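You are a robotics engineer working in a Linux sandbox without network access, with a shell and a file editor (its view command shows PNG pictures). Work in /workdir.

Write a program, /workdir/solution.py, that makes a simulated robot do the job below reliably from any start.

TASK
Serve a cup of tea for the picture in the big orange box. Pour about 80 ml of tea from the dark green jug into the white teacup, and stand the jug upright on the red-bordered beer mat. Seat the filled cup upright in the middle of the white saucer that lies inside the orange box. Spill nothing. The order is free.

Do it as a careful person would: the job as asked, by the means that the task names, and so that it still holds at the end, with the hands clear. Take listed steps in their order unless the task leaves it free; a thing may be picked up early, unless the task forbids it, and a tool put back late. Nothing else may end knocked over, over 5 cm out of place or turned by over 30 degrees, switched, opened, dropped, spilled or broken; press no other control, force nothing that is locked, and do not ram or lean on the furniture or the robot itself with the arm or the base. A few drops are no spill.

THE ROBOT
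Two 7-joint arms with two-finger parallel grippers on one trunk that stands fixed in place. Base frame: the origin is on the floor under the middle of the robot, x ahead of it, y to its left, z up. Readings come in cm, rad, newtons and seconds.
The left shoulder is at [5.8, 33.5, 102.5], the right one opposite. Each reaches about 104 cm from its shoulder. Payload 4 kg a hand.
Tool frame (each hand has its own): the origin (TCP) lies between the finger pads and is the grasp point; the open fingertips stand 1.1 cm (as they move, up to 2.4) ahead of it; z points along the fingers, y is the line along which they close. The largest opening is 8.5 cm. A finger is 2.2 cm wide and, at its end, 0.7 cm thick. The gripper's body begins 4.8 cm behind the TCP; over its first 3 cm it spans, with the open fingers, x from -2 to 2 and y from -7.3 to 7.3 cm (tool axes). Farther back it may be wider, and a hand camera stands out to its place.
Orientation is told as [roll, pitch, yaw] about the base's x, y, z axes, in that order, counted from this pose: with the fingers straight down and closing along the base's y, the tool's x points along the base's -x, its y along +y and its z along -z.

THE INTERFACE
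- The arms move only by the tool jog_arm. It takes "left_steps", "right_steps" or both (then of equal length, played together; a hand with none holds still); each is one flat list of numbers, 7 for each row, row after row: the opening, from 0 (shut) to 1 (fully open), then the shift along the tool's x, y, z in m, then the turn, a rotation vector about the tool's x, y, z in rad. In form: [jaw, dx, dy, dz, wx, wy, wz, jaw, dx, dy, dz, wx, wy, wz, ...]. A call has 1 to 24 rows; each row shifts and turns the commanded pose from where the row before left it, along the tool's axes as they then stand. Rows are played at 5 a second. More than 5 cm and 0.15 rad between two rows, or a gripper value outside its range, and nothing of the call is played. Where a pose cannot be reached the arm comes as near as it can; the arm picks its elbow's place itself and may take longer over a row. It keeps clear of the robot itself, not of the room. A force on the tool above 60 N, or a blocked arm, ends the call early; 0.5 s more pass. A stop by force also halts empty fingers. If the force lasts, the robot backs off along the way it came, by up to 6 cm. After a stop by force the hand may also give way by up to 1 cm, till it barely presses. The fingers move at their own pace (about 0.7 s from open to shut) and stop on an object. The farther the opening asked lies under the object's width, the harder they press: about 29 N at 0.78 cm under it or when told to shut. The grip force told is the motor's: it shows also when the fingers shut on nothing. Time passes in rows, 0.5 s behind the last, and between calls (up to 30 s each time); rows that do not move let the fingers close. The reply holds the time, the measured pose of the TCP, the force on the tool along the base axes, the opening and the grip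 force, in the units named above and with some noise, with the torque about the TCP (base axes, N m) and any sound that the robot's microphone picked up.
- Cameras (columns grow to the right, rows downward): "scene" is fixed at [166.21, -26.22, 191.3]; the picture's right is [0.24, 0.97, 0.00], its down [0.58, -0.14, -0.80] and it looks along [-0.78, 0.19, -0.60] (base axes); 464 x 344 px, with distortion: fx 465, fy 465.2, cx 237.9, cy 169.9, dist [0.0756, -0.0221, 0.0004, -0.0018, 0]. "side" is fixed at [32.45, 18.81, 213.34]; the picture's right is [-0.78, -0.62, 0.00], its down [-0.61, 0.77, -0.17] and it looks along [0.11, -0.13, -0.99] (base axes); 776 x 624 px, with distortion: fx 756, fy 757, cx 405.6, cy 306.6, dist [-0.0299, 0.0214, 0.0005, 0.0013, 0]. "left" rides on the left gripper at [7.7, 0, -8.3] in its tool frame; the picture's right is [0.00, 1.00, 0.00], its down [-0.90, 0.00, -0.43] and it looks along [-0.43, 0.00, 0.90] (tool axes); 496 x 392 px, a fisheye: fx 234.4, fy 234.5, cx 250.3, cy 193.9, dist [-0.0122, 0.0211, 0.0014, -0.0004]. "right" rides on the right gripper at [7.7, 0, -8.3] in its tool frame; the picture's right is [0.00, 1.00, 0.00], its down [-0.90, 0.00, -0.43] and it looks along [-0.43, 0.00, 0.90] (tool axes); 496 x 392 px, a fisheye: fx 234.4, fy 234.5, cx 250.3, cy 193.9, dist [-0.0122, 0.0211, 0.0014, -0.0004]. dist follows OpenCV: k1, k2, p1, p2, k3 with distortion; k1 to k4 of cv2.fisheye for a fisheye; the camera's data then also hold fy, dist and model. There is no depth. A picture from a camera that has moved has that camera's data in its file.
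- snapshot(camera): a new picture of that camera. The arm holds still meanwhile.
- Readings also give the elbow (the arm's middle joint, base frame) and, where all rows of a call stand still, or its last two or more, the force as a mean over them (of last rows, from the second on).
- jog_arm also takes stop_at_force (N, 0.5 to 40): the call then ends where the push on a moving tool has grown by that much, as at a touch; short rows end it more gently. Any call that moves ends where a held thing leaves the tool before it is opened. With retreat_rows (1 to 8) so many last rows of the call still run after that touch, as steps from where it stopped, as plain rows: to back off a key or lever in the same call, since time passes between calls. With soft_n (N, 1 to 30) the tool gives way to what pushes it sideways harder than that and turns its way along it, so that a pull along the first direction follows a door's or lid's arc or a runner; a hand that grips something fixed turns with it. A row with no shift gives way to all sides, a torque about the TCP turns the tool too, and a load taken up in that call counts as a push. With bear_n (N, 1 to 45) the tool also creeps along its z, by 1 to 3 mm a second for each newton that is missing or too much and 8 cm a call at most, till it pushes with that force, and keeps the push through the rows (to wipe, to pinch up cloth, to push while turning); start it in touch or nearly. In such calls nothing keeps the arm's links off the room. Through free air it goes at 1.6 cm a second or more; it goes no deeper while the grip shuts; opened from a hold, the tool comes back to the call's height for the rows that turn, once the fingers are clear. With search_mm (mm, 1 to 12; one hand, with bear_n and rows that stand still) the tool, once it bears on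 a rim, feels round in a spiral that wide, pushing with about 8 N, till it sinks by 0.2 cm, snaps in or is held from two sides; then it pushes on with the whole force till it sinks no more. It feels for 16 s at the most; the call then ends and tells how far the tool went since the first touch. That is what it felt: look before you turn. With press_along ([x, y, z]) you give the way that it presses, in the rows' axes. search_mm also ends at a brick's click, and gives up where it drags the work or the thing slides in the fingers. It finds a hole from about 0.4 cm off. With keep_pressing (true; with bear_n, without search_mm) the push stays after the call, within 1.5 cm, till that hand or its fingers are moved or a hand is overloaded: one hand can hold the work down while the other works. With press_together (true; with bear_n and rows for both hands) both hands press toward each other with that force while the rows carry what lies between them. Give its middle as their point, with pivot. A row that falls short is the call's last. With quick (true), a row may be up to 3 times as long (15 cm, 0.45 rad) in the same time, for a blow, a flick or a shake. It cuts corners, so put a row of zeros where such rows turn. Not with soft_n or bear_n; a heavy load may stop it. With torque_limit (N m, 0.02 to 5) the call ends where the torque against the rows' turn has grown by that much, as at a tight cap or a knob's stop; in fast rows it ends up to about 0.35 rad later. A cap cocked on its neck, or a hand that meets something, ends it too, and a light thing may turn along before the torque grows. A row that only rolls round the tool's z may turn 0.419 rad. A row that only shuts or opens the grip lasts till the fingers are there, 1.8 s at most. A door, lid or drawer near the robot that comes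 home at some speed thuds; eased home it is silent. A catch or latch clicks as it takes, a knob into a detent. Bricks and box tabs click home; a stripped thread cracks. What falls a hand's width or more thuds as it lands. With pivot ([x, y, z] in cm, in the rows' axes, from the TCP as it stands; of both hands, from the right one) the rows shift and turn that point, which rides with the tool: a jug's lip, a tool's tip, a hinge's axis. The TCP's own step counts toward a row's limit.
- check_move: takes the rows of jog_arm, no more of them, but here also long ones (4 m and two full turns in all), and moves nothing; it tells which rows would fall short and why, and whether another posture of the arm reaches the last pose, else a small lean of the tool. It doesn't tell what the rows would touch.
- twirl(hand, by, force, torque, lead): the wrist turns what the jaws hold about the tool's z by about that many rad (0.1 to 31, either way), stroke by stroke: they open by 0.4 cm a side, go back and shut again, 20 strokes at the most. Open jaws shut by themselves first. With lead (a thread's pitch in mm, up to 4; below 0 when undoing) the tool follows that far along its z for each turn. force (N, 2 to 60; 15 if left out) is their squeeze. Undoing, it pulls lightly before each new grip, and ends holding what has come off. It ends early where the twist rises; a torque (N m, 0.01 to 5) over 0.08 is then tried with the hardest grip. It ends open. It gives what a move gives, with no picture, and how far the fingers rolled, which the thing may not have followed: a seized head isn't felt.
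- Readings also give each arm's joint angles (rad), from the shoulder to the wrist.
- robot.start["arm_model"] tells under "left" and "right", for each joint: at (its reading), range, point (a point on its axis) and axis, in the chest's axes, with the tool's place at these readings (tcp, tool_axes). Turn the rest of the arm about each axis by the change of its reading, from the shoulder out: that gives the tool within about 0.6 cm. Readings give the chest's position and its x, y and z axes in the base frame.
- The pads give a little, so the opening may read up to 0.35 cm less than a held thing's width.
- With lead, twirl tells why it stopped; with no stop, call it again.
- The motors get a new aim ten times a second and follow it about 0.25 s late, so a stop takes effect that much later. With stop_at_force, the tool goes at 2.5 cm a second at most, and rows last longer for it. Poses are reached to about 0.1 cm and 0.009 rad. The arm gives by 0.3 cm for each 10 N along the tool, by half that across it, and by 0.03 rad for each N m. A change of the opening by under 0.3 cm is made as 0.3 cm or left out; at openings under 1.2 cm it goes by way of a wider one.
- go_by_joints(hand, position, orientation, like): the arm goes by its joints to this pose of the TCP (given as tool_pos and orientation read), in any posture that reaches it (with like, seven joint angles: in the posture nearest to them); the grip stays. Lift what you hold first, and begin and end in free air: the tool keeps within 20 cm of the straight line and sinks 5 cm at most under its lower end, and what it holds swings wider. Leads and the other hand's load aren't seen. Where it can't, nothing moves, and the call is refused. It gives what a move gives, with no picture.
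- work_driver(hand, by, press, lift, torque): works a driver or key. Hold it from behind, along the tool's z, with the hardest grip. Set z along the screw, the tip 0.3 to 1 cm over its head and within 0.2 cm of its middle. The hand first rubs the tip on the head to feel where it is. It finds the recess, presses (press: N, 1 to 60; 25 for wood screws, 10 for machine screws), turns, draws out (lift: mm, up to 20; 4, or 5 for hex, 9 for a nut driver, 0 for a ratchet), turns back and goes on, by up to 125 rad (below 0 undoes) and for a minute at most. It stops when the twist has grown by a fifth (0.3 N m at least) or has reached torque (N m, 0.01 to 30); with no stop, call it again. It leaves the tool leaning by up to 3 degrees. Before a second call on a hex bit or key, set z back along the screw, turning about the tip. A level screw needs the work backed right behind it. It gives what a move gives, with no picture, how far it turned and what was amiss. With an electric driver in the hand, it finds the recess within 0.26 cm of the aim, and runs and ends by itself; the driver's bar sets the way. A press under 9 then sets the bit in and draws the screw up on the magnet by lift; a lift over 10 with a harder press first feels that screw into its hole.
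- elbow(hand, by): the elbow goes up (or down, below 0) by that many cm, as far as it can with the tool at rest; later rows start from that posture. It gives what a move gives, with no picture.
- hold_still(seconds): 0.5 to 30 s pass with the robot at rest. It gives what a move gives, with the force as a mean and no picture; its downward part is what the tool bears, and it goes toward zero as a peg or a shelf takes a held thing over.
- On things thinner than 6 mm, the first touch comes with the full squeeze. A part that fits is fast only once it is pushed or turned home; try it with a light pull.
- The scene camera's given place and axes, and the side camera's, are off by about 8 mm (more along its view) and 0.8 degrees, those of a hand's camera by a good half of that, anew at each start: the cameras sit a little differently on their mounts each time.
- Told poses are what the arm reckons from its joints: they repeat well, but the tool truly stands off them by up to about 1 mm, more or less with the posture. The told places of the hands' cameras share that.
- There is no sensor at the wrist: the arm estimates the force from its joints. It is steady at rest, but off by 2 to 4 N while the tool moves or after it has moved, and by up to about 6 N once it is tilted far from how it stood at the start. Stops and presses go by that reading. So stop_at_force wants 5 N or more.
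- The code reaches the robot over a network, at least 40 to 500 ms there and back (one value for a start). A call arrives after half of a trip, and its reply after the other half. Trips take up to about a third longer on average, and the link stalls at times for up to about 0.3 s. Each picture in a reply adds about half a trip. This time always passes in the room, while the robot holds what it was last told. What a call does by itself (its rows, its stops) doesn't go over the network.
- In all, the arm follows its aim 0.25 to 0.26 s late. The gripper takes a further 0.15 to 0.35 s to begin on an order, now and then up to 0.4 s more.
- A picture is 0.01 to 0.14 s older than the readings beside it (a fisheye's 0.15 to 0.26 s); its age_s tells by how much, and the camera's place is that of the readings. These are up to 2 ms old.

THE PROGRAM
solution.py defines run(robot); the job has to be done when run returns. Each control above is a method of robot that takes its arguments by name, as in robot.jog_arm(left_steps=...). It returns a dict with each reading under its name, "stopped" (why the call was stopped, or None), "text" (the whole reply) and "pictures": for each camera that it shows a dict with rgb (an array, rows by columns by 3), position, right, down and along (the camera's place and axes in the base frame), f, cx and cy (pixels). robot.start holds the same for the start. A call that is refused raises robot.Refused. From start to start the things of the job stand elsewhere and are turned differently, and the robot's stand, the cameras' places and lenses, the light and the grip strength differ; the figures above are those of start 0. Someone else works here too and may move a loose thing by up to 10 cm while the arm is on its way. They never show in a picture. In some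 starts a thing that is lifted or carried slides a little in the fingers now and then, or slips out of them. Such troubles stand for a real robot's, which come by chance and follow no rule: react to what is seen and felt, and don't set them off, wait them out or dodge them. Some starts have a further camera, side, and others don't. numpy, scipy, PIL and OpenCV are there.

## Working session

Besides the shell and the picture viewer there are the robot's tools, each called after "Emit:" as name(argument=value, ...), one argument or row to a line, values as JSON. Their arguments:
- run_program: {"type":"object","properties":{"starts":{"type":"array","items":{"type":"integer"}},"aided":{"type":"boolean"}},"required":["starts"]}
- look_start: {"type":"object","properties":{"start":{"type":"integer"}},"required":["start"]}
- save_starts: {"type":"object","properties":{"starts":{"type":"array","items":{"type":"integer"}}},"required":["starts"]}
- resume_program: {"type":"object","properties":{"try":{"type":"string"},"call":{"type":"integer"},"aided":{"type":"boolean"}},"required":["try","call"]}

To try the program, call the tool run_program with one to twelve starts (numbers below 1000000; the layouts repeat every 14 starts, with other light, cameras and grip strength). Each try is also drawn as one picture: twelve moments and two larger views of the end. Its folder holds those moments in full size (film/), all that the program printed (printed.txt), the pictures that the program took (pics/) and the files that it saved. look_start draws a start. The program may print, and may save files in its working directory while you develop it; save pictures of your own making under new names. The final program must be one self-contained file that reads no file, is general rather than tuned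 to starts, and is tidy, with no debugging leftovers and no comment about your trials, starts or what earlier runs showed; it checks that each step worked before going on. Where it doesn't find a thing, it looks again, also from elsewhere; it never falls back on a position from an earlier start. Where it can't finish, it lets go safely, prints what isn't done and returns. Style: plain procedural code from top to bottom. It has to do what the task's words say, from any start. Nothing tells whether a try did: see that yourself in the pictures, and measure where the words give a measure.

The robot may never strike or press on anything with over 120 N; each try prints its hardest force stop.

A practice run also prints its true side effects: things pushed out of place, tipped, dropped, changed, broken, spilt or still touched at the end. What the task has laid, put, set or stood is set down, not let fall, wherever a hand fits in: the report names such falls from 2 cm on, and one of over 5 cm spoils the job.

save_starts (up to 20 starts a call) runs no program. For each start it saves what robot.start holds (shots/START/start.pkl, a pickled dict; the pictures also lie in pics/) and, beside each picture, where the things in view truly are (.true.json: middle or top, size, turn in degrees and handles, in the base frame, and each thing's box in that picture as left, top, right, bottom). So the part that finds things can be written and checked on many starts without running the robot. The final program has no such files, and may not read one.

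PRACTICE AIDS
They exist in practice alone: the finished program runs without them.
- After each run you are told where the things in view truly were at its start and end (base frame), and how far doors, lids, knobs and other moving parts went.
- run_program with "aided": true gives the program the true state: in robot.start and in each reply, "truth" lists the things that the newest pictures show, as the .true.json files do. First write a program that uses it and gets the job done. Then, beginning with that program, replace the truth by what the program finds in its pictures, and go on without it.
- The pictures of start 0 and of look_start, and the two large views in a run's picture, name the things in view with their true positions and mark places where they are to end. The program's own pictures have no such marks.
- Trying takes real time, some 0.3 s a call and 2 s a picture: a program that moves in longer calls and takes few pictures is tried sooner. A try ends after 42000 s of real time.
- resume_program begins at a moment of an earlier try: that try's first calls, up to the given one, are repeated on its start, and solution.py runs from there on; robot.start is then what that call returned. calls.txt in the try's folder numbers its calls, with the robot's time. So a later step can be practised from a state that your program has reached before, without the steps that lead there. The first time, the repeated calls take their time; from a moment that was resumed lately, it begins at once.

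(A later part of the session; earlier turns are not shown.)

```bash
cd /workdir && wc -l src/*.py && cat src/a_head.py src/b_arm.py
```

```text
  116 src/a_head.py
  162 src/b_arm.py
  439 src/c_plan.py
   81 src/d_move.py
  122 src/e_see.py
  145 src/f_find.py
  151 src/g_look.py
  229 src/h_job.py
 1445 total
"""Pour 80 ml of tea, stand the jug on the beer mat and seat the cup on the saucer in the box.

Lengths are in cm and angles in rad, in the robot's base frame. A pose is a 4 x 4 matrix.
A thing's own frame has its origin under the middle of its foot and its x axis toward its handle.
"""
import itertools

import cv2
import numpy as np
from scipy.sparse.csgraph import dijkstra
from scipy.spatial.transform import Rotation

WANTED_ML, ENOUGH_ML = 80.0, 73.0
ON_MAT, ON_SAUCER = 1.3, 0.7  # how far off the middle the jug and the cup may seem to stand

# The counter and the box. The box's frame: origin on the counter under the middle of the
# opening that faces the robot, x into the box, y to the left. The box narrows to the back.
COUNTER_Z = 94.0
BOX_DEPTH, BOX_HALF, BOX_BACK_HALF, BOX_WALL = 43.3, 28.4, 20.0, 1.2
BOX_UNDERSIDE, BOX_FLOOR, BOX_TOP = 5.0, 6.4, 44.9

# The things. Profiles give the radius at heights over the foot.
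CUP_HEIGHT, CUP_RADIUS = 6.2, 4.05
ML_PER_CM, EMPTY_LEVEL = 40.0, 0.47
JUG_HEIGHT, JUG_RADIUS = 8.6, 3.65
JUG_LIP = np.array([-3.8, 0.0, 8.55])
MAT_SIDE, MAT_HEIGHT = 9.4, 0.2
SAUCER_RADIUS, SAUCER_HEIGHT, SAUCER_WELL = 7.4, 2.4, 0.8

HANDS = ("left", "right")
FINGERS_DOWN = np.diag([-1.0, 1.0, -1.0, 1.0])
CARRY_HEIGHT = 1.5
CHANCE = np.random.default_rng(0)


class Trouble(Exception):
    """A step did not work; the job goes on from a new look if it can."""


# ---------------------------------------------------------------- poses

def other(hand):
    return HANDS[1 - HANDS.index(hand)]


def shift(x=0.0, y=0.0, z=0.0):
    x, y, z = np.broadcast_arrays(x, y, z)
    pose = np.tile(np.eye(4), x.shape + (1, 1))
    pose[..., 0, 3], pose[..., 1, 3], pose[..., 2, 3] = x, y, z
    return pose


def spin(axis, angle):
    """Turn about the x, y or z axis (0, 1 or 2)."""
    pose = np.tile(np.eye(4), np.shape(angle) + (1, 1))
    i, j = (axis + 1) % 3, (axis + 2) % 3
    pose[..., i, i] = pose[..., j, j] = np.cos(angle)
    pose[..., j, i], pose[..., i, j] = np.sin(angle), -np.sin(angle)
    return pose


def upright(x, y, z, yaw):
    return shift(x, y, z) @ spin(2, yaw)


def small_motion(six):
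    """Pose from a shift and a rotation vector."""
    six = np.asarray(six, float)
    pose = shift(*np.moveaxis(six[..., :3], -1, 0))
    pose[..., :3, :3] = Rotation.from_rotvec(six[..., 3:]).as_matrix()
    return pose


def apply(pose, points):
    return points @ np.swapaxes(pose[..., :3, :3], -1, -2) + pose[..., None, :3, 3]


def rotation_vector(turn):
    axis = np.stack([turn[..., 2, 1] - turn[..., 1, 2], turn[..., 0, 2] - turn[..., 2, 0],
                     turn[..., 1, 0] - turn[..., 0, 1]], -1) / 2
    sine = np.linalg.norm(axis, axis=-1, keepdims=True)
    cosine = (turn[..., 0, 0] + turn[..., 1, 1] + turn[..., 2, 2] - 1)[..., None] / 2
    return axis * np.arctan2(sine, cosine) / np.maximum(sine, 1e-12)


def yaw_of(pose):
    return np.arctan2(pose[..., 1, 0], pose[..., 0, 0])


def tilt_of(pose):
    return np.arccos(np.clip(pose[..., 2, 2], -1, 1))


def wrap(angle):
    return (angle + np.pi) % (2 * np.pi) - np.pi


def apart(a, b):
    """Level distance between two poses."""
    return np.linalg.norm(a[..., :2, 3] - b[..., :2, 3], axis=-1)


def leaning_hand(heading, lean):
    """Tool axes with the fingers leaning from straight down toward heading, the camera on top."""
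    return spin(2, heading) @ spin(1, -lean) @ spin(2, np.pi) @ FINGERS_DOWN


def between(a, b, step=1.5, turn=0.06):
    """Poses on the straight way from a (left out) to b."""
    vector = Rotation.from_matrix(a[:3, :3].T @ b[:3, :3]).as_rotvec()
    way = b[:3, 3] - a[:3, 3]
    count = int(max(1, np.ceil(np.linalg.norm(way) / step), np.ceil(np.linalg.norm(vector) / turn)))
    return np.array([shift(*way * k) @ a @ small_motion([0, 0, 0, *vector * k])
                     for k in np.arange(1, count + 1) / count])


# ---------------------------------------------------------------- the arms and the room

# Balls (x, y, z, radius) that cover the hand in its tool frame, and the things in theirs.
HAND_BALLS = np.array(
    [(0, 0, -7.3, 2.6), (0, 0, -10.5, 4.2), (0, 0, -15, 4.4), (0, 0, -20, 4.4), (0, 0, -25.5, 4.6),
     (8.3, 0, -9.6, 2.5), (5.6, 2.6, -16, 3.2), (5.6, -2.6, -16, 3.2)]
    + [(0, side * y, z, r) for side in (1, -1)
       for y, z, r in ((4.6, 0.3, 1.3), (4.9, -1.7, 1.4), (5.5, -3.8, 1.9), (5.2, -6.8, 2.4))])
BALLS = {
    "jug": np.array([(0, 0, 2.6, 3.9), (0, 0, 5.0, 3.6), (0, 0, 7.2, 3.4), (-3.0, 0, 8.2, 1.0), (4.8, 0, 6.5, 2.0)]),
    "cup": np.array([(0, 0, 1.6, 4.3), (0, 0, 4.6, 4.4), (5.5, 0, 3.6, 2.1)]),
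}
# Balls along the arm: from which joint to which, how far between them, radius.
ARM_BALLS = np.array([(1, 3, 0.0, 6.8), (1, 3, 0.2, 6.4), (1, 3, 0.4, 6.0), (1, 3, 0.6, 6.2), (1, 3, 0.8, 6.6),
                      (1, 3, 1.0, 7.0), (3, 5, 0.25, 5.6), (3, 5, 0.5, 4.8), (3, 5, 0.75, 5.0), (3, 5, 1.0, 5.8)])
# The trunk's post and head, in the chest's frame.
TRUNK_BALLS = np.array([(-8, 0, z, 5.0) for z in range(-10, 42, 8)] + [(-7, y, 46, 8.0) for y in (-4, 4)])


def placed(balls, pose):
    return np.c_[apply(pose, balls[:, :3]), balls[:, 3]]


def read_arm(start, hand):
    model = start["arm_model"][hand]
    chest = shift(*start["chest position"])
    chest[:3, :3] = np.transpose(start["chest axes"])
    points = apply(chest, np.array(model["point"]))
    axes = np.array(model["axis"]) @ chest[:3, :3].T
    axes /= np.linalg.norm(axes, axis=1, keepdims=True)
    twists = np.zeros((7, 4, 4))
    for twist, axis, point in zip(twists, axes, points):
        twist[:3, :3] = np.cross(np.eye(3), axis)
        twist[:3, 3] = np.cross(point, axis)
    tool = shift(*model["tcp"])
    tool[:3, :3] = Rotation.from_matrix(np.transpose(model["tool_axes"])).as_matrix()
    low, high = np.transpose(model["range"])
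    low[3] = 0.2  # a straight elbow is no place to work from
    return {"at": np.array(model["at"]), "low": low, "high": high, "points": points, "axes": axes,
            "twists": twists, "tool": chest @ tool, "trunk": placed(TRUNK_BALLS, chest)}


def forward(arm, joints):
    """Tool poses, and the joints' points and axes, for rows of joint angles."""
    frame = np.tile(np.eye(4), (len(joints), 1, 1))
    points, axes = np.empty((2, len(joints), 7, 3))
    for i, twist in enumerate(arm["twists"]):
        points[:, i] = frame[:, :3, :3] @ arm["points"][i] + frame[:, :3, 3]
        axes[:, i] = frame[:, :3, :3] @ arm["axes"][i]
        angle = (joints[:, i] - arm["at"][i])[:, None, None]
        frame = frame @ (np.eye(4) + np.sin(angle) * twist + (1 - np.cos(angle)) * (twist @ twist))
    return frame @ arm["tool"], points, axes


def joint_step(arm, joints, goal, damping=1e-4):
    """The least change of the joints toward the goal poses, which is how the arm itself moves."""
    tool, points, axes = forward(arm, joints)
    error = np.c_[(goal[..., :3, 3] - tool[:, :3, 3]) / 100,
                  rotation_vector(goal[..., :3, :3] @ np.swapaxes(tool[:, :3, :3], 1, 2))]
    rates = np.concatenate([np.cross(axes, tool[:, None, :3, 3] - points) / 100, axes], 2)
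    normal = np.swapaxes(rates, 1, 2) @ rates + damping * np.eye(6)
    return (rates @ np.linalg.solve(normal, error[..., None]))[..., 0]


def miss(tool, goal):
    turn = rotation_vector(goal[..., :3, :3] @ np.swapaxes(tool[..., :3, :3], -1, -2))
    return np.linalg.norm(goal[..., :3, 3] - tool[..., :3, 3], axis=-1) + 20 * np.linalg.norm(turn, axis=-1)


def postures(arm, goals, now, tries=12):
    """Postures that reach the goal poses: the goals' numbers and the joint angles."""
    which = np.repeat(np.arange(len(goals)), tries)
    offset = goals[which, :2, 3] - arm["points"][1, :2]
    scatter = np.resize([1, 1, 2.5], (len(which), 1)) * [0.4, 0.3, 0.7, 0.2, 0.8, 0.4, 1.2]
    joints = CHANCE.normal([0, 0.3, 0, 1.4, 0, 1.2, 0], scatter)
    joints[:, 0] += np.arctan2(offset[:, 1], offset[:, 0]) * np.sign(arm["axes"][0, 2])
    joints[::tries] = now
    for damping in [1e-2] * 14 + [1e-4] * 10:
        joints = joints + np.clip(joint_step(arm, joints, goals[which], damping), -0.5, 0.5)
        joints = np.clip(wrap(joints), arm["low"] + 0.08, arm["high"] - 0.08)
    good = miss(forward(arm, joints)[0], goals[which]) < 0.1
    return which[good], joints[good]


def link_centres(points):
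    first, last = ARM_BALLS[:, 0].astype(int), ARM_BALLS[:, 1].astype(int)
    return points[:, first] + (points[:, last] - points[:, first]) * ARM_BALLS[:, 2, None]


def gap_to_balls(balls, centres):
    square = (centres ** 2).sum(-1)[..., None] - 2 * centres @ balls[:, :3].T + (balls[:, :3] ** 2).sum(-1)
    return (np.sqrt(np.maximum(square, 0)) - balls[:, 3]).min(-1)


def gap_to_box(box, centres, walls_only=False):
    x, y, z = np.moveaxis(apply(np.linalg.inv(box), centres), -1, 0)
    y = np.abs(y) + np.clip(x / BOX_DEPTH, 0, 1) * (BOX_HALF - BOX_BACK_HALF)
    z = BOX_TOP / 2 if walls_only else z
    outside = np.hypot(np.maximum(y - BOX_HALF, 0), np.maximum(z - BOX_TOP, 0))
    inside = np.minimum(BOX_HALF - BOX_WALL - y, np.minimum(BOX_TOP - BOX_WALL - z, z - BOX_FLOOR + 1.5))
    return np.hypot(np.maximum(np.maximum(outside, inside), 0), np.maximum(np.maximum(-x, x - BOX_DEPTH), 0))


def line_of_sight(world, eyes, points):
    """How far the lines from the eyes to the points keep off the box."""
    line = eyes[..., None, :] + (points - eyes)[..., None, :] * np.linspace(0, 1, 30)[:, None]
    return gap_to_box(world["box"], line).min(-1)


def gap_to_thing(name, pose, centres):
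    radius, height, handle = {"jug": (JUG_RADIUS + 0.2, JUG_HEIGHT, 6.7), "cup": (CUP_RADIUS, CUP_HEIGHT, 7.4),
                              "saucer": (SAUCER_RADIUS, SAUCER_HEIGHT, 1.0)}[name]
    x, y, z = np.moveaxis(apply(np.linalg.inv(pose), centres), -1, 0)
    level = np.minimum(np.hypot(x, y) - radius, np.hypot(x - np.clip(x, 0, handle - 0.5), y) - 0.5)
    return np.hypot(np.maximum(level, 0), np.maximum(z - height, 0))


def rest_of_robot(world, hand):
    """Balls that cover the trunk, and the other arm if its posture is given."""
    trunk = world["arms"][hand]["trunk"]
    if other(hand) not in world["joints"]:
        return trunk
    tool, points, _ = forward(world["arms"][other(hand)], world["joints"][other(hand)][None])
    return np.r_[trunk, np.c_[link_centres(points)[0], ARM_BALLS[:, 3]], placed(HAND_BALLS, tool[0])]


def hand_room(world, tool, touching=None, held=None):
    """Spare room (good above 0) round the hand, and round the thing `touching` if it is held at those poses."""
    centres, radii = apply(tool, HAND_BALLS[:, :3]), HAND_BALLS[:, 3]
    room = np.minimum(gap_to_box(world["box"], centres) - radii - 2.0, 4 * (centres[..., 2] - radii - COUNTER_Z - 0.6))
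    others = [name for name in ("jug", "cup", "saucer") if name != touching and name in world]
    for name in others:
        room = np.minimum(room, 4 * (gap_to_thing(name, world[name], centres) - radii - 0.7))
    room = room.min(-1)
    if held is not None:
        centres, radii = apply(held, BALLS[touching][:, :3]), BALLS[touching][:, 3]
        room = np.minimum(room, 3 * (gap_to_box(world["box"], centres, True) - radii - 1.5).min(-1))
        for name in set(others) - {"saucer"}:
            gap = (gap_to_thing(name, world[name], centres) - radii).min(-1)
            room = np.minimum(room, np.where(tilt_of(held) > 0.1, 20 * gap, 5 * (gap - 0.8)))
    return room


def arm_room(world, hand, joints):
    """Spare room (good above 0) round the arm's links and in its joints' ranges; also the tool poses."""
    arm = world["arms"][hand]
    tool, points, _ = forward(arm, joints)
    links, radii = link_centres(points)[:, 1:], ARM_BALLS[1:, 3]
    room = np.minimum(gap_to_box(world["box"], links) - 2.5, links[..., 2] - COUNTER_Z - 4)
    for name in ("jug", "cup"):
        if name in world:
            room = np.minimum(room, gap_to_thing(name, world[name], links[:, 5:]).min(1, keepdims=True) - 2)
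    loaded = np.r_[HAND_BALLS, [(0, 0, 0, 5.0)]]
    fingers = apply(tool, loaded[:, :3])
    robot = rest_of_robot(world, hand)
    room = (np.minimum(room, gap_to_balls(robot, links) - 4) - radii).min(1)
    room = np.minimum(room, (gap_to_balls(robot, fingers) - loaded[:, 3] - 3).min(1))
    for own in (points[:, 0], points[:, 1], (points[:, 1] + points[:, 2]) / 2, points[:, 2]):
        room = np.minimum(room, (np.linalg.norm(fingers - own[:, None], axis=2) - loaded[:, 3] - 8).min(1))
    return np.minimum(room, 20 * (np.minimum(joints - arm["low"], arm["high"] - joints).min(1) - 0.04)), tool
```

```bash
cd /workdir && cat src/c_plan.py src/d_move.py
```

```text
# ---------------------------------------------------------------- planning
# A station of a carried thing is (x, y, z, yaw, tip): where its foot would stand if it were not
# tipped, and how far it is tipped about the jug's lip. Plans are a dict of arrays, a row for each.

STAND_OFF = 10.0
CLEAR_HEIGHT = 11.0
PLENTY = 4.0
# The lip while pouring: at each tip, how far it is short of the cup's middle and over its rim.
POUR_TIP = np.radians([0, 15, 30, 50, 70, 86])
POUR_SHORT = [5.6, 3.6, 2.0, 1.6, 1.5, 1.5]
POUR_OVER = [3.85, 4.3, 4.0, 2.9, 2.2, 2.0]
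ML_PER_RAD = 230.0
# The cup's way from beside the box into it, in the box's frame.
ROUND_THE_EDGE = np.array([(1.0, 11), (-7.8, 4), (-7.8, -5), (-1.0, -14)]) + [0, BOX_HALF]
SERVE_HEIGHT = BOX_FLOOR + SAUCER_HEIGHT + CARRY_HEIGHT


def station_of(pose):
    return np.array([*pose[:3, 3], yaw_of(pose), 0.0])


def pose_at(station):
    x, y, z, yaw, tip = np.moveaxis(station, -1, 0)
    return upright(x, y, z, yaw) @ shift(*JUG_LIP) @ spin(1, -tip) @ shift(*-JUG_LIP)


def stations(x, y, z, yaw, tip=0.0):
    return np.stack(np.broadcast_arrays(x, y, z, yaw, tip), -1)


def pour_station(cup, yaw, tip):
    back = np.interp(tip, POUR_TIP, POUR_SHORT) - JUG_LIP[0]
    height = cup[2, 3] + CUP_HEIGHT + np.interp(tip, POUR_TIP, POUR_OVER) - JUG_LIP[2]
    return stations(cup[0, 3] + back * np.cos(yaw), cup[1, 3] + back * np.sin(yaw), height, yaw, tip)


def grasps(name, use):
    """Tool poses in the thing's frame, and what each costs. The fingers keep off handle and spout."""
    if name == "cup":
        choices = [(heading, lean, 3.9, 0.3 + 0.008 * lean, abs(lean - 50) / 50)
                   for lean, ahead, behind in ((15, 60, 135), (32, 60, 150), (44, 75, 165), (58, 75, 999))
                   for heading in range(-180, 180, 15) if abs(heading) <= ahead or abs(heading) >= behind]
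    else:
        choices = [(180 + off, lean, height, 0.0, abs(off) / 40 + abs(lean - 33) / 20)
                   for lean, height in ((27, 5.4), (33, 5.6), (38, 5.9)) for off in (-24, -12, 0, 12, 24)]
        if use != "pour":
            choices += [(180 + off, 12, 5.4, 0.0, 0.5) for off in (-30, 0, 30)]
            choices += [(off, lean, 5.6 - lean / 80, min(lean / 50, 0.6), 0.8) for lean in (10, 30, 50, 65) for off in range(-45, 46, 15)]
    heading, lean, height, back, cost = np.transpose(choices)
    return shift(z=height) @ leaning_hand(np.radians(heading), np.radians(lean)) @ shift(z=-back), cost


def rows_of(plans, rows):
    return {key: value[rows] for key, value in plans.items()}


def merit(plans):
    return plans["room"] - plans["cost"]


def best_of(plans, count):
    """The best plans, but no more than a few of those that differ only in the arm's posture."""
    plans = rows_of(plans, np.argsort(-merit(plans)))
    kind = np.c_[plans["grasp"][:, :3, 2], plans["way"][:, -1]].round(2)
    seen, rank = {}, []
    for key in map(tuple, kind):
        seen[key] = seen.get(key, 0) + 1
        rank.append(seen[key])
    return rows_of(plans, np.argsort(np.array(rank) * 1.0 - merit(plans))[:count])


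def follow(world, hand, plans, tools, touching, held=False):
    """Move each plan's arm through its row of tool poses; keep the plans that have room all the way."""
    things = tools @ np.linalg.inv(plans["grasp"])[:, None] if held else None
    plans = dict(plans, room=np.minimum(plans["room"], hand_room(world, tools, touching, things).min(1)),
                 row=np.arange(len(tools)))
    for step in range(tools.shape[1]):
        plans = rows_of(plans, plans["room"] > world["margin"])
        goal, joints = tools[plans["row"], step], plans["joints"]
        for _ in range(2):
            joints = joints + joint_step(world["arms"][hand], joints, goal)
        room, tool = arm_room(world, hand, joints)
        jump = np.abs(joints - plans["joints"]).max(1)
        plans["room"] = np.minimum(np.minimum(plans["room"], room), np.minimum(12 - 20 * jump, 10 - 20 * miss(tool, goal)))
        plans["joints"] = joints
    del plans["row"]
    return rows_of(plans, plans["room"] > world["margin"])


def spread(way, step=3.0, turn=0.16):
    """Stations in small steps along rows of ways, the first station left out."""
    parts = []
    for k in range(way.shape[1] - 1):
        leg = way[:, k + 1] - way[:, k]
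        size = np.maximum(np.linalg.norm(leg[:, :3], axis=1) / step, np.abs(leg[:, 3:]).max(1) / turn)
        count = int(np.ceil(size.max(initial=1)))
        parts.append(way[:, k, None] + leg[:, None] * (np.arange(1, count + 1) / count)[:, None])
    return np.concatenate(parts, 1)


def carry_on(world, hand, name, plans, way):
    """Lengthen each plan by its row of further stations."""
    tools = pose_at(spread(np.concatenate([plans["way"][:, -1:], way], 1))) @ plans["grasp"][:, None]
    return follow(world, hand, dict(plans, way=np.concatenate([plans["way"], way], 1)), tools, name, True)


def carry_low(world, hand, name, plans, goal):
    """Lengthen each plan by a level way to its goal station, round whatever stands between."""
    here = plans["way"][:, -1]
    across = (goal - here)[:, [1, 0]] * [1, -1]
    across /= np.linalg.norm(across, axis=1, keepdims=True) + 1e-6
    best, via = np.full(len(here), -np.inf), (here + goal) / 2
    for aside in (0, 6, -6, 12, -12, 19, -19):
        rows = np.flatnonzero(best < PLENTY - abs(aside) / 6)
        trial = (here + goal)[rows] / 2 + np.pad(aside * across[rows], ((0, 0), (0, 3)))
        things = pose_at(spread(np.stack([here[rows], trial, goal[rows]], 1), 4.0, 0.4))
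        room = hand_room(world, things @ plans["grasp"][rows, None], name, things).min(1)
        off_counter = np.maximum(-apply(np.linalg.inv(world["box"]), trial[:, :3])[:, 0], 0)
        score = np.minimum(room, PLENTY) - abs(aside) / 6 - off_counter / 3 - 100 * (room < world["margin"])
        via[rows[score > best[rows]]] = trial[score > best[rows]]
        best[rows] = np.maximum(best[rows], score)
    length = np.linalg.norm((via - here)[:, :2], axis=1) + np.linalg.norm((goal - via)[:, :2], axis=1)
    plans = dict(plans, cost=plans["cost"] + length / 60 + np.abs(goal - here)[:, 3] / 4)
    return carry_on(world, hand, name, rows_of(plans, best > -50), np.stack([via, goal], 1)[best > -50])


def with_turns(plans, step=0.3, count=12):
    """Each plan once for every yaw that the thing may be turned to, and those yaws."""
    turns = np.arange(-count, count + 1) * step
    plans = rows_of(plans, np.repeat(np.arange(len(plans["room"])), len(turns)))
    return plans, plans["way"][:, -1, 3] + np.resize(turns, len(plans["room"]))


def backing_off(tools):
    """Rows of poses in which the hand draws back along its fingers, then rises over the height of the things."""
    back = tools[:, None] @ shift(z=-np.linspace(0, STAND_OFF, 5)[1:])
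    rise = np.maximum(COUNTER_Z + CLEAR_HEIGHT + 2.5 - back[:, -1:, 2, 3], 0)
    return np.concatenate([back, shift(z=rise * [0.5, 1.0]) @ back[:, -1:]], 1)


def plan_pick(world, hand, name, use):
    """Ways to take the thing and lift it a little; "first" is the posture at the stand-off."""
    choices, cost = grasps(name, use)
    tools = world[name] @ choices
    which, joints = postures(world["arms"][hand], tools, world["joints"][hand])
    plans = {"grasp": choices[which], "cost": cost[which], "joints": joints, "taking": joints,
             "room": np.full(len(which), PLENTY), "way": np.tile(station_of(world[name]), (len(which), 1, 1))}
    plans = follow(world, hand, plans, backing_off(tools[which]), name)
    plans["first"], plans["joints"] = plans["joints"], plans.pop("taking")
    plans["cost"] = plans["cost"] + np.abs(plans["first"] - world["joints"][hand]).max(1) / 8
    plans = carry_on(world, hand, name, plans, plans["way"] + [0, 0, CARRY_HEIGHT, 0, 0])
    return dict(plans, way=plans["way"][:, 1:])


def plan_from_hand(world, hand, name, grasp):
    """The one plan that begins with the thing as it is held now."""
    here = station_of(world["tool"][hand] @ np.linalg.inv(grasp))
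    return {"grasp": grasp[None], "cost": np.zeros(1), "joints": world["joints"][hand][None],
            "room": np.full(1, PLENTY), "way": here[None, None]}


def plan_pour(world, hand, plans):
    """Go on to the cup, tip the jug over it as far as may be needed, and right it again."""
    plans, yaw = with_turns(plans)
    plans = best_of(carry_low(world, hand, "jug", plans, pour_station(world["cup"], yaw, 0.0)), 400)
    plans["righted"] = plans["joints"]
    plans = carry_on(world, hand, "jug", plans, pour_station(world["cup"], plans["way"][:, -1, 3, None], POUR_TIP[1:]))
    plans["joints"], plans["way"] = plans.pop("righted"), plans["way"][:, :1 - len(POUR_TIP)]
    return plans


def plan_release(world, hand, name, plans, z):
    """Go on down to that height, let go and back off."""
    down = plans["way"][:, -1:].copy()
    down[..., 2] = z
    plans = carry_on(world, hand, name, plans, down)
    return follow(world, hand, plans, backing_off(pose_at(plans["way"][:, -1]) @ plans["grasp"]), name)


def plan_put(world, hand, name, plans, place, turned=None):
    """Go on to a place (x, y, z) on the counter and stand the thing there, turned any way unless a yaw is given."""
    plans, yaw = with_turns(plans)
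    if turned is not None:
        near = np.abs(wrap(yaw - turned)) < 0.2
        plans, yaw = rows_of(plans, near), (yaw + wrap(turned - yaw))[near]
    plans = carry_low(world, hand, name, plans, stations(place[0], place[1], place[2] + CARRY_HEIGHT, yaw))
    return plan_release(world, hand, name, plans, place[2])


def plan_seat(world, hand, plans, seat, corners=()):
    """Go on by these corners to the seat, turning the cup on each leg as needed, and let go there."""
    for corner in [*corners, seat[:2]]:
        plans, yaw = with_turns(best_of(plans, 100), 0.3, 2)
        plans["cost"] = plans["cost"] + np.abs(yaw - plans["way"][:, -1, 3]) / 3
        plans = carry_on(world, hand, "cup", plans, stations(*corner, COUNTER_Z + SERVE_HEIGHT, yaw)[:, None])
    return plan_release(world, hand, "cup", plans, seat[2])


def levelled(arm, paths, grasp, places=None):
    """The postures near these paths in which the held thing stands upright, at those places if any are given."""
    joints, grasp = paths.reshape(-1, 7), grasp.repeat(paths.shape[1], 0)
    for _ in range(2 if places is None else 6):
        thing = forward(arm, joints)[0] @ np.linalg.inv(grasp)
        goal = upright(*(thing[:, :3, 3] if places is None else places.reshape(-1, 3)).T, yaw_of(thing)) @ grasp
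        joints = joints + np.clip(joint_step(arm, joints, goal, 3e-3), -0.4, 0.4)
    return joints.reshape(paths.shape)


def path_room(world, hand, paths, grasp):
    """Spare room along paths of the joints on which the cup is carried upright."""
    joints = (paths[:, :-1, None] + np.diff(paths, axis=1)[:, :, None] * [[1 / 3], [2 / 3], [1]]).reshape(-1, 7)
    room, tool = arm_room(world, hand, joints)
    cup = tool @ np.linalg.inv(grasp).repeat(len(joints) // len(paths), 0)
    room = np.minimum(room, hand_room(world, tool, "cup", cup))
    room = np.minimum(room, np.minimum(5 - 25 * tilt_of(cup), cup[:, 2, 3] - COUNTER_Z - SERVE_HEIGHT + 2))
    places = cup[:, :3, 3].reshape(len(paths), -1, 3)
    strides = np.linalg.norm(np.diff(places, axis=1, prepend=places[:, :1]), axis=2)
    return np.minimum(room.reshape(len(paths), -1), 14 - 2 * strides)


def plan_detour(world, hand, plans, seat, side):
    """Go on to the seat by the joints, past the robot's own body. Straight paths are bent till one has room."""
    if not len(plans["room"]):
        return plans
    arm, count = world["arms"][hand], 400
    kinds, kind = np.unique(plans["grasp"], axis=0, return_inverse=True)
    over = stations(*seat[:2], COUNTER_Z + SERVE_HEIGHT, CHANCE.uniform(-np.pi, np.pi, 600))
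    which, joints = postures(arm, pose_at(over) @ kinds[np.arange(600) % len(kinds)], world["joints"][hand], 4)
    ends = {"grasp": kinds[which % len(kinds)], "kind": which % len(kinds), "joints": joints, "over": joints,
            "way": over[which, None], "room": np.full(len(which), PLENTY)}
    ends = plan_release(world, hand, "cup", ends, seat[2])
    first, last = np.nonzero(kind.reshape(-1, 1) == ends["kind"])
    length = np.linalg.norm(plans["joints"][first] - ends["over"][last], axis=1)
    pairs = np.argsort(length * CHANCE.uniform(1, 2, len(length)))[:count]
    plans, ends = rows_of(plans, first[pairs]), rows_of(ends, last[pairs])
    if not len(pairs):
        return plans
    part = np.linspace(0, 1, 11)[:, None]
    plans.update(path=plans["joints"][:, None] + (ends["over"] - plans["joints"])[:, None] * part,
                 way=np.concatenate([plans["way"], ends["way"]], 1), room=np.minimum(plans["room"], ends["room"]),
                 cost=plans["cost"] + 3, rating=np.full(len(pairs), -np.inf), least=np.zeros(len(pairs)))
    here, edge = plans["way"][0, -3, :3], apply(world["box"], np.array([[-9.0, side * BOX_HALF, SERVE_HEIGHT]]))[0]
    there = ends["way"][0, 0, :3]
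    bulge = edge - (here + there) / 2 + CHANCE.uniform(0, 30, (len(pairs), 1, 1)) * [0, 0, 1]
    places = here + (there - here) * part + 4 * part * (1 - part) * bulge
    plans["path"][:, 1:-1] = levelled(arm, plans["path"], plans["grasp"], places)[:, 1:-1]
    for turn in range(64):
        size = (len(plans["room"]), 1, 1)
        window = np.exp(-((part - CHANCE.uniform(0, 1, size)) / CHANCE.uniform(0.1, 0.5, size)) ** 2)
        trial = plans["path"] + window * CHANCE.normal(size=size[:2] + (7,)) * CHANCE.uniform(0.02, 0.3, size)
        trial[:, 1:-1] = levelled(arm, 0.8 * trial[:, 1:-1] + 0.1 * (trial[:, :-2] + trial[:, 2:]), plans["grasp"])
        trial[:, ::10] = plans["path"][:, ::10]
        room = path_room(world, hand, trial, plans["grasp"])
        rating = np.minimum(room - 2, 0).sum(1) + room.min(1) - np.square(np.diff(trial, axis=1)).sum((1, 2))
        better = rating > plans["rating"]
        for key, value in (("path", trial), ("rating", rating), ("least", room.min(1))):
            plans[key][better] = value[better]
        if turn % 8 == 7:
            plans = rows_of(plans, np.resize(np.argsort(-plans["rating"])[:max(count >> 2 + turn // 8, 4)], 160))
    plans["room"] = np.minimum(plans["room"], plans["least"])
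    return rows_of(plans, plans["room"] > world["margin"])


def plan_serve(world, hand, plans, seat):
    """Go on round the box's front edge, low if there is room for that, and seat the cup."""
    if not len(plans["room"]):
        return plans
    here = plans["way"][0, -1]
    x, y, z = apply(np.linalg.inv(world["box"]), here[None, :3])[0]
    corners = apply(world["box"], np.c_[ROUND_THE_EDGE * [1, np.sign(y)], np.zeros(4)])[:, :2]
    if x > 0 and abs(y) > BOX_HALF and z < SERVE_HEIGHT:
        turned, yaw = with_turns(best_of(plans, 60), 0.3, 9)
        turned = carry_low(world, hand, "cup", turned, stations(*corners[0], here[2], yaw))
        served = plan_seat(world, hand, turned, seat, corners)
    else:
        ahead = (ROUND_THE_EDGE[:, 1] < abs(y) - 1) & (x < 0)
        served = plan_seat(world, hand, plans, seat, [here[:2], *corners[ahead]])
    if len(served["room"]):
        return served
    raised = plans["way"][:, -1:].copy()
    raised[..., 2] = max(here[2], COUNTER_Z + SERVE_HEIGHT)
    return plan_detour(world, hand, carry_on(world, hand, "cup", plans, raised), seat, np.sign(y))


def goal_of(world, job):
    """Where (x, y, z) the foot of the job's thing is to stand."""
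    if job["onto"] is None:
        return job["place"]
    return world[job["onto"]][:3, 3] + [0, 0, MAT_HEIGHT if job["onto"] == "mat" else SAUCER_WELL]


def plan_job(world, hand, job, plans):
    """Go on from the lifted thing to the end of the job."""
    if job["use"] == "serve":
        return plan_serve(world, hand, plans, goal_of(world, job))
    plans = best_of(plans, 60)
    if job["use"] == "pour":
        plans = best_of(plan_pour(world, hand, plans), 40)
    return plan_put(world, hand, job["thing"], plans, goal_of(world, job), job.get("yaw"))


def choose(plans):
    """The best of the plans, or None."""
    return rows_of(plans, np.argmax(merit(plans))) if len(plans["room"]) else None


def wants_tea(world):
    return world["ml"] < ENOUGH_ML and world["tipped"] < POUR_TIP[-1]


def next_goal(world):
    """What is to be done next, or None."""
    if wants_tea(world):
        return {"thing": "jug", "use": "pour", "onto": "mat"}
    if apart(world["jug"], world["mat"]) > ON_MAT:
        return {"thing": "jug", "use": "move", "onto": "mat"}
    if apart(world["cup"], world["saucer"]) > ON_SAUCER:
        return {"thing": "cup", "use": "serve", "onto": "saucer"}
    return None


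def parking(world, hand):
    """A folded posture that is swung away from the counter, the trunk and the other arm."""
    joints = np.array([(turn, -0.2, 0.0, 1.55, 0.0, 1.75, 0.0) for turn in np.linspace(-2.8, 2.8, 57)])
    room, tool = arm_room(dict(world, joints={}), hand, joints)
    behind = -apply(np.linalg.inv(world["box"]), tool[:, :3, 3])[:, 0]
    outward = tool[:, 1, 3] * np.sign(world["arms"][hand]["points"][0, 1])
    return joints[np.argmax(behind + 0.8 * outward - 100 * (np.minimum(room, hand_room(world, tool)) < 2))]


def left_to(world, hand):
    """The world as it will be once the other arm is parked."""
    return dict(world, joints={hand: world["joints"][hand], other(hand): parking(world, other(hand))})


def with_hand(world, job):
    """The job with the hand that does it best and that hand's plan, or None."""
    found = []
    for hand in HANDS:
        free = left_to(world, hand)
        plan = choose(plan_job(free, hand, job, plan_pick(free, hand, job["thing"], job["use"])))
        found += [dict(job, hand=hand, plan=plan)] if plan else []
    return max(found, key=lambda option: merit(option["plan"]), default=None)


def direct_job(world):
    """A job that meets the next goal. If the hand that pours cannot reach the mat, it puts the jug back."""
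    goal = next_goal(world)
    job = with_hand(world, goal)
    if job is None and goal["use"] == "pour":
        return with_hand(world, dict(goal, onto=None, place=world["jug"][:3, 3]))
    return job


def rearrangements(world):
    """Jobs that stand the cup or the jug on a free spot near by, the nearest spots first."""
    side = np.sign((np.linalg.inv(world["box"]) @ world["jug"])[1, 3])
    spots = world["box"] @ shift(*(np.array(list(itertools.product((4, 12, 20), range(40, 73, 8)))) * [1, side]).T)
    free = {hand: left_to(world, hand) for hand in HANDS}
    picks = {(name, hand): best_of(plan_pick(free[hand], hand, name, "move"), 30) for name in BALLS for hand in HANDS}
    options = [(apart(spot, world[name]) + 8 * (name == "jug"), name, spot) for name, beside in (("cup", "jug"), ("jug", "cup"))
               for spot in spots if min(apart(spot, world[beside]) - 3, apart(spot, world["mat"])) > 11]
    for _, name, spot in sorted(options, key=lambda option: option[0]):
        job = {"thing": name, "use": "move", "onto": None, "place": spot[:3, 3]}
        for hand in HANDS:
            plans = plan_put(free[hand], hand, name, picks[name, hand], job["place"])
            for _ in range(1 if name == "cup" else 4):
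                plan = choose(plans)
                if plan:
                    yield dict(job, hand=hand, plan=plan, yaw=plan["way"][-1, 3])
                    plans = rows_of(plans, np.abs(wrap(plans["way"][:, -1, 3] - plan["way"][-1, 3])) > 0.8)


def next_job(world):
    """The job to do now: straight for the next goal, else one that makes that possible with room to spare."""
    for margin in (0.6, 0.0):
        job = direct_job(dict(world, margin=margin))
        if job:
            return job
        for job in rearrangements(dict(world, margin=margin)):
            if direct_job({**world, "margin": 2 * margin, job["thing"]: pose_at(job["plan"]["way"][-1])}):
                return job
    raise Trouble(f"the arms find no way to handle the {next_goal(world)['thing']}")


def plan_vantage(world, hand, target, leans, distance):
    """Postures from which the hand's camera sees the target past the box, and how good each is."""
    heading, lean = (np.radians(values.ravel()) for values in np.meshgrid(np.arange(0, 360, 20), leans))
    tools = shift(*target) @ leaning_hand(heading, lean) @ shift(z=-distance)
    clear = np.flatnonzero(line_of_sight(world, (tools @ world["seat"][hand])[:, :3, 3], target + [0, 0, 4]) > 4)
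    which, joints = postures(world["arms"][hand], tools[clear], world["joints"][hand])
    room, tool = arm_room(world, hand, joints)
    room = np.minimum(room, hand_room(world, tool))
    cost = np.abs(joints - world["joints"][hand]).max(1) / 2 + 4 * np.abs(lean[clear][which] - np.radians(leans[0]))
    return joints[room > 1.5], (np.minimum(room, 5) - cost)[room > 1.5]


def joint_route(world, hand, goal, spare=0.5):
    """Postures through which the empty hand gets to the goal posture in straight lines of its joints."""
    arm, start = world["arms"][hand], world["joints"][hand]

    def room_at(joints):
        room, tool = arm_room(world, hand, joints)
        lowest = (apply(tool, HAND_BALLS[:, :3])[..., 2] - HAND_BALLS[:, 3]).min(1)
        return np.minimum(np.minimum(room, hand_room(world, tool) / 2 - 1.0), lowest - COUNTER_Z - CLEAR_HEIGHT + 1)

    def is_clear(a, b):
        part = np.linspace(0, 1, int(np.abs(b - a).max() / 0.025) + 2)[:, None]
        joints = a + (b - a) * part
        needed = np.minimum(spare, np.min([room - 0.3 + 5 * np.abs(joints - end).max(1) for end, room in ends], 0))
        return (room_at(joints) >= needed).all()

    ends = [(end, room_at(end[None])[0]) for end in (start, goal)]
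    if is_clear(start, goal):
        return [goal]
    for count in (300, 1200):
        nodes = start + (goal - start) * CHANCE.uniform(-0.1, 1.1, (count, 1)).clip(0, 1)
        nodes = np.clip(nodes + CHANCE.normal(size=(count, 7)) * CHANCE.uniform(0.1, 0.9, (count, 1)),
                        arm["low"] + 0.15, arm["high"] - 0.15)
        nodes = np.r_[[start, goal], nodes[room_at(nodes) > spare + 0.5][:count // 3]]
        lengths = np.linalg.norm((nodes[:, None] - nodes) * [1.5, 1.5, 1, 1, 0.7, 0.7, 0.5], axis=2) ** 1.2 + 0.3
        clear = set()
        for _ in range(count * 2):
            before = dijkstra(lengths, indices=1, return_predecessors=True)[1]
            route = [0]
            while route[-1] > 1 or len(route) == 1:
                route.append(before[route[-1]])
            if route[-1] < 0:
                break
            for a, b in zip(route, route[1:]):
                if (a, b) not in clear and not is_clear(nodes[a], nodes[b]):
                    lengths[a, b] = lengths[b, a] = 0
                    break
                clear.add((a, b))
            else:
                return list(nodes[route[1:]])
    return None


# ---------------------------------------------------------------- moving

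OPEN, SHUT = 1.0, 0.0


def take_in(world, reply):
    """Note the readings of a reply."""
    for hand in HANDS:
        if hand + "_tool_pos" in reply:
            tool = shift(*reply[hand + "_tool_pos"])
            tool[:3, :3] = Rotation.from_euler("xyz", reply[hand + "_orientation"]).as_matrix()
            world["tool"][hand] = tool @ FINGERS_DOWN
            world["joints"][hand] = np.array(reply[hand + "_joint angles"])
            world["width"][hand] = reply[hand + "_width"]
    return reply


def play(robot, world, hand, poses, **options):
    """Move the tool through the poses, a row for each. Returns why it was stopped, or None."""
    for first in range(0, len(poses), 24):
        rows, last = [], world["tool"][hand]
        for pose in poses[first:first + 24]:
            step = np.linalg.inv(last) @ pose
            rows += [world["jaw"][hand], *(step[:3, 3] / 100), *rotation_vector(step)]
            last = pose
        reply = take_in(world, robot.jog_arm(**{hand + "_steps": [float(x) for x in rows]}, **options))
        if reply["stopped"]:
            return reply["stopped"]
        if miss(world["tool"][hand], last) > 2.0:
            raise Trouble(f"the {hand} hand fell short of its aim")
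    return None


def glide(robot, world, hand, poses, step=1.5, turn=0.06, **options):
    """Move the tool in straight lines through the poses, if the arm has room for that."""
    rows, last = [], world["tool"][hand]
    for pose in poses:
        rows += list(between(last, pose, step, turn))
        last = pose
    stopped = play(robot, world, hand, rows, **options)
    if stopped:
        raise Trouble(f"the {hand} hand was stopped: {stopped}")


def set_jaw(robot, world, hand, opening):
    world["jaw"][hand] = opening
    play(robot, world, hand, [world["tool"][hand]] * 5)


def swing(robot, world, hand, end):
    """Bring the arm to a posture in a straight line of its joints."""
    begin = world["joints"][hand]
    count = int(np.ceil(np.abs(end - begin).max() / 0.7))
    for k in range(1, count + 1):
        joints = begin + (end - begin) * k / count
        (tool,), (points,), _ = forward(world["arms"][hand], joints[None])
        angles = Rotation.from_matrix((tool @ FINGERS_DOWN)[:3, :3]).as_euler("xyz")
        reply = take_in(world, robot.go_by_joints(hand=hand, position=tool[:3, 3].tolist(),
                                                  orientation=angles.tolist(), like=joints.tolist()))
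        if reply["stopped"] or np.linalg.norm(reply[hand + "_elbow"] - points[3]) > 3.5:
            raise Trouble(f"the {hand} arm did not reach its posture: {reply['stopped']}")


def travel(robot, world, hand, goal):
    """Bring the empty hand to a posture, round whatever is in the way; if the robot refuses, by a wider way."""
    for spare in (0.5, 2.0, 3.5):
        route = joint_route(world, hand, goal, spare)
        if route is None:
            break
        try:
            for end in route:
                swing(robot, world, hand, end)
            return
        except robot.Refused:
            continue
    raise Trouble(f"no clear way for the {hand} arm")


def park(robot, world, hand):
    if np.abs(parking(world, hand) - world["joints"][hand]).max() > 0.25:
        travel(robot, world, hand, parking(world, hand))
```

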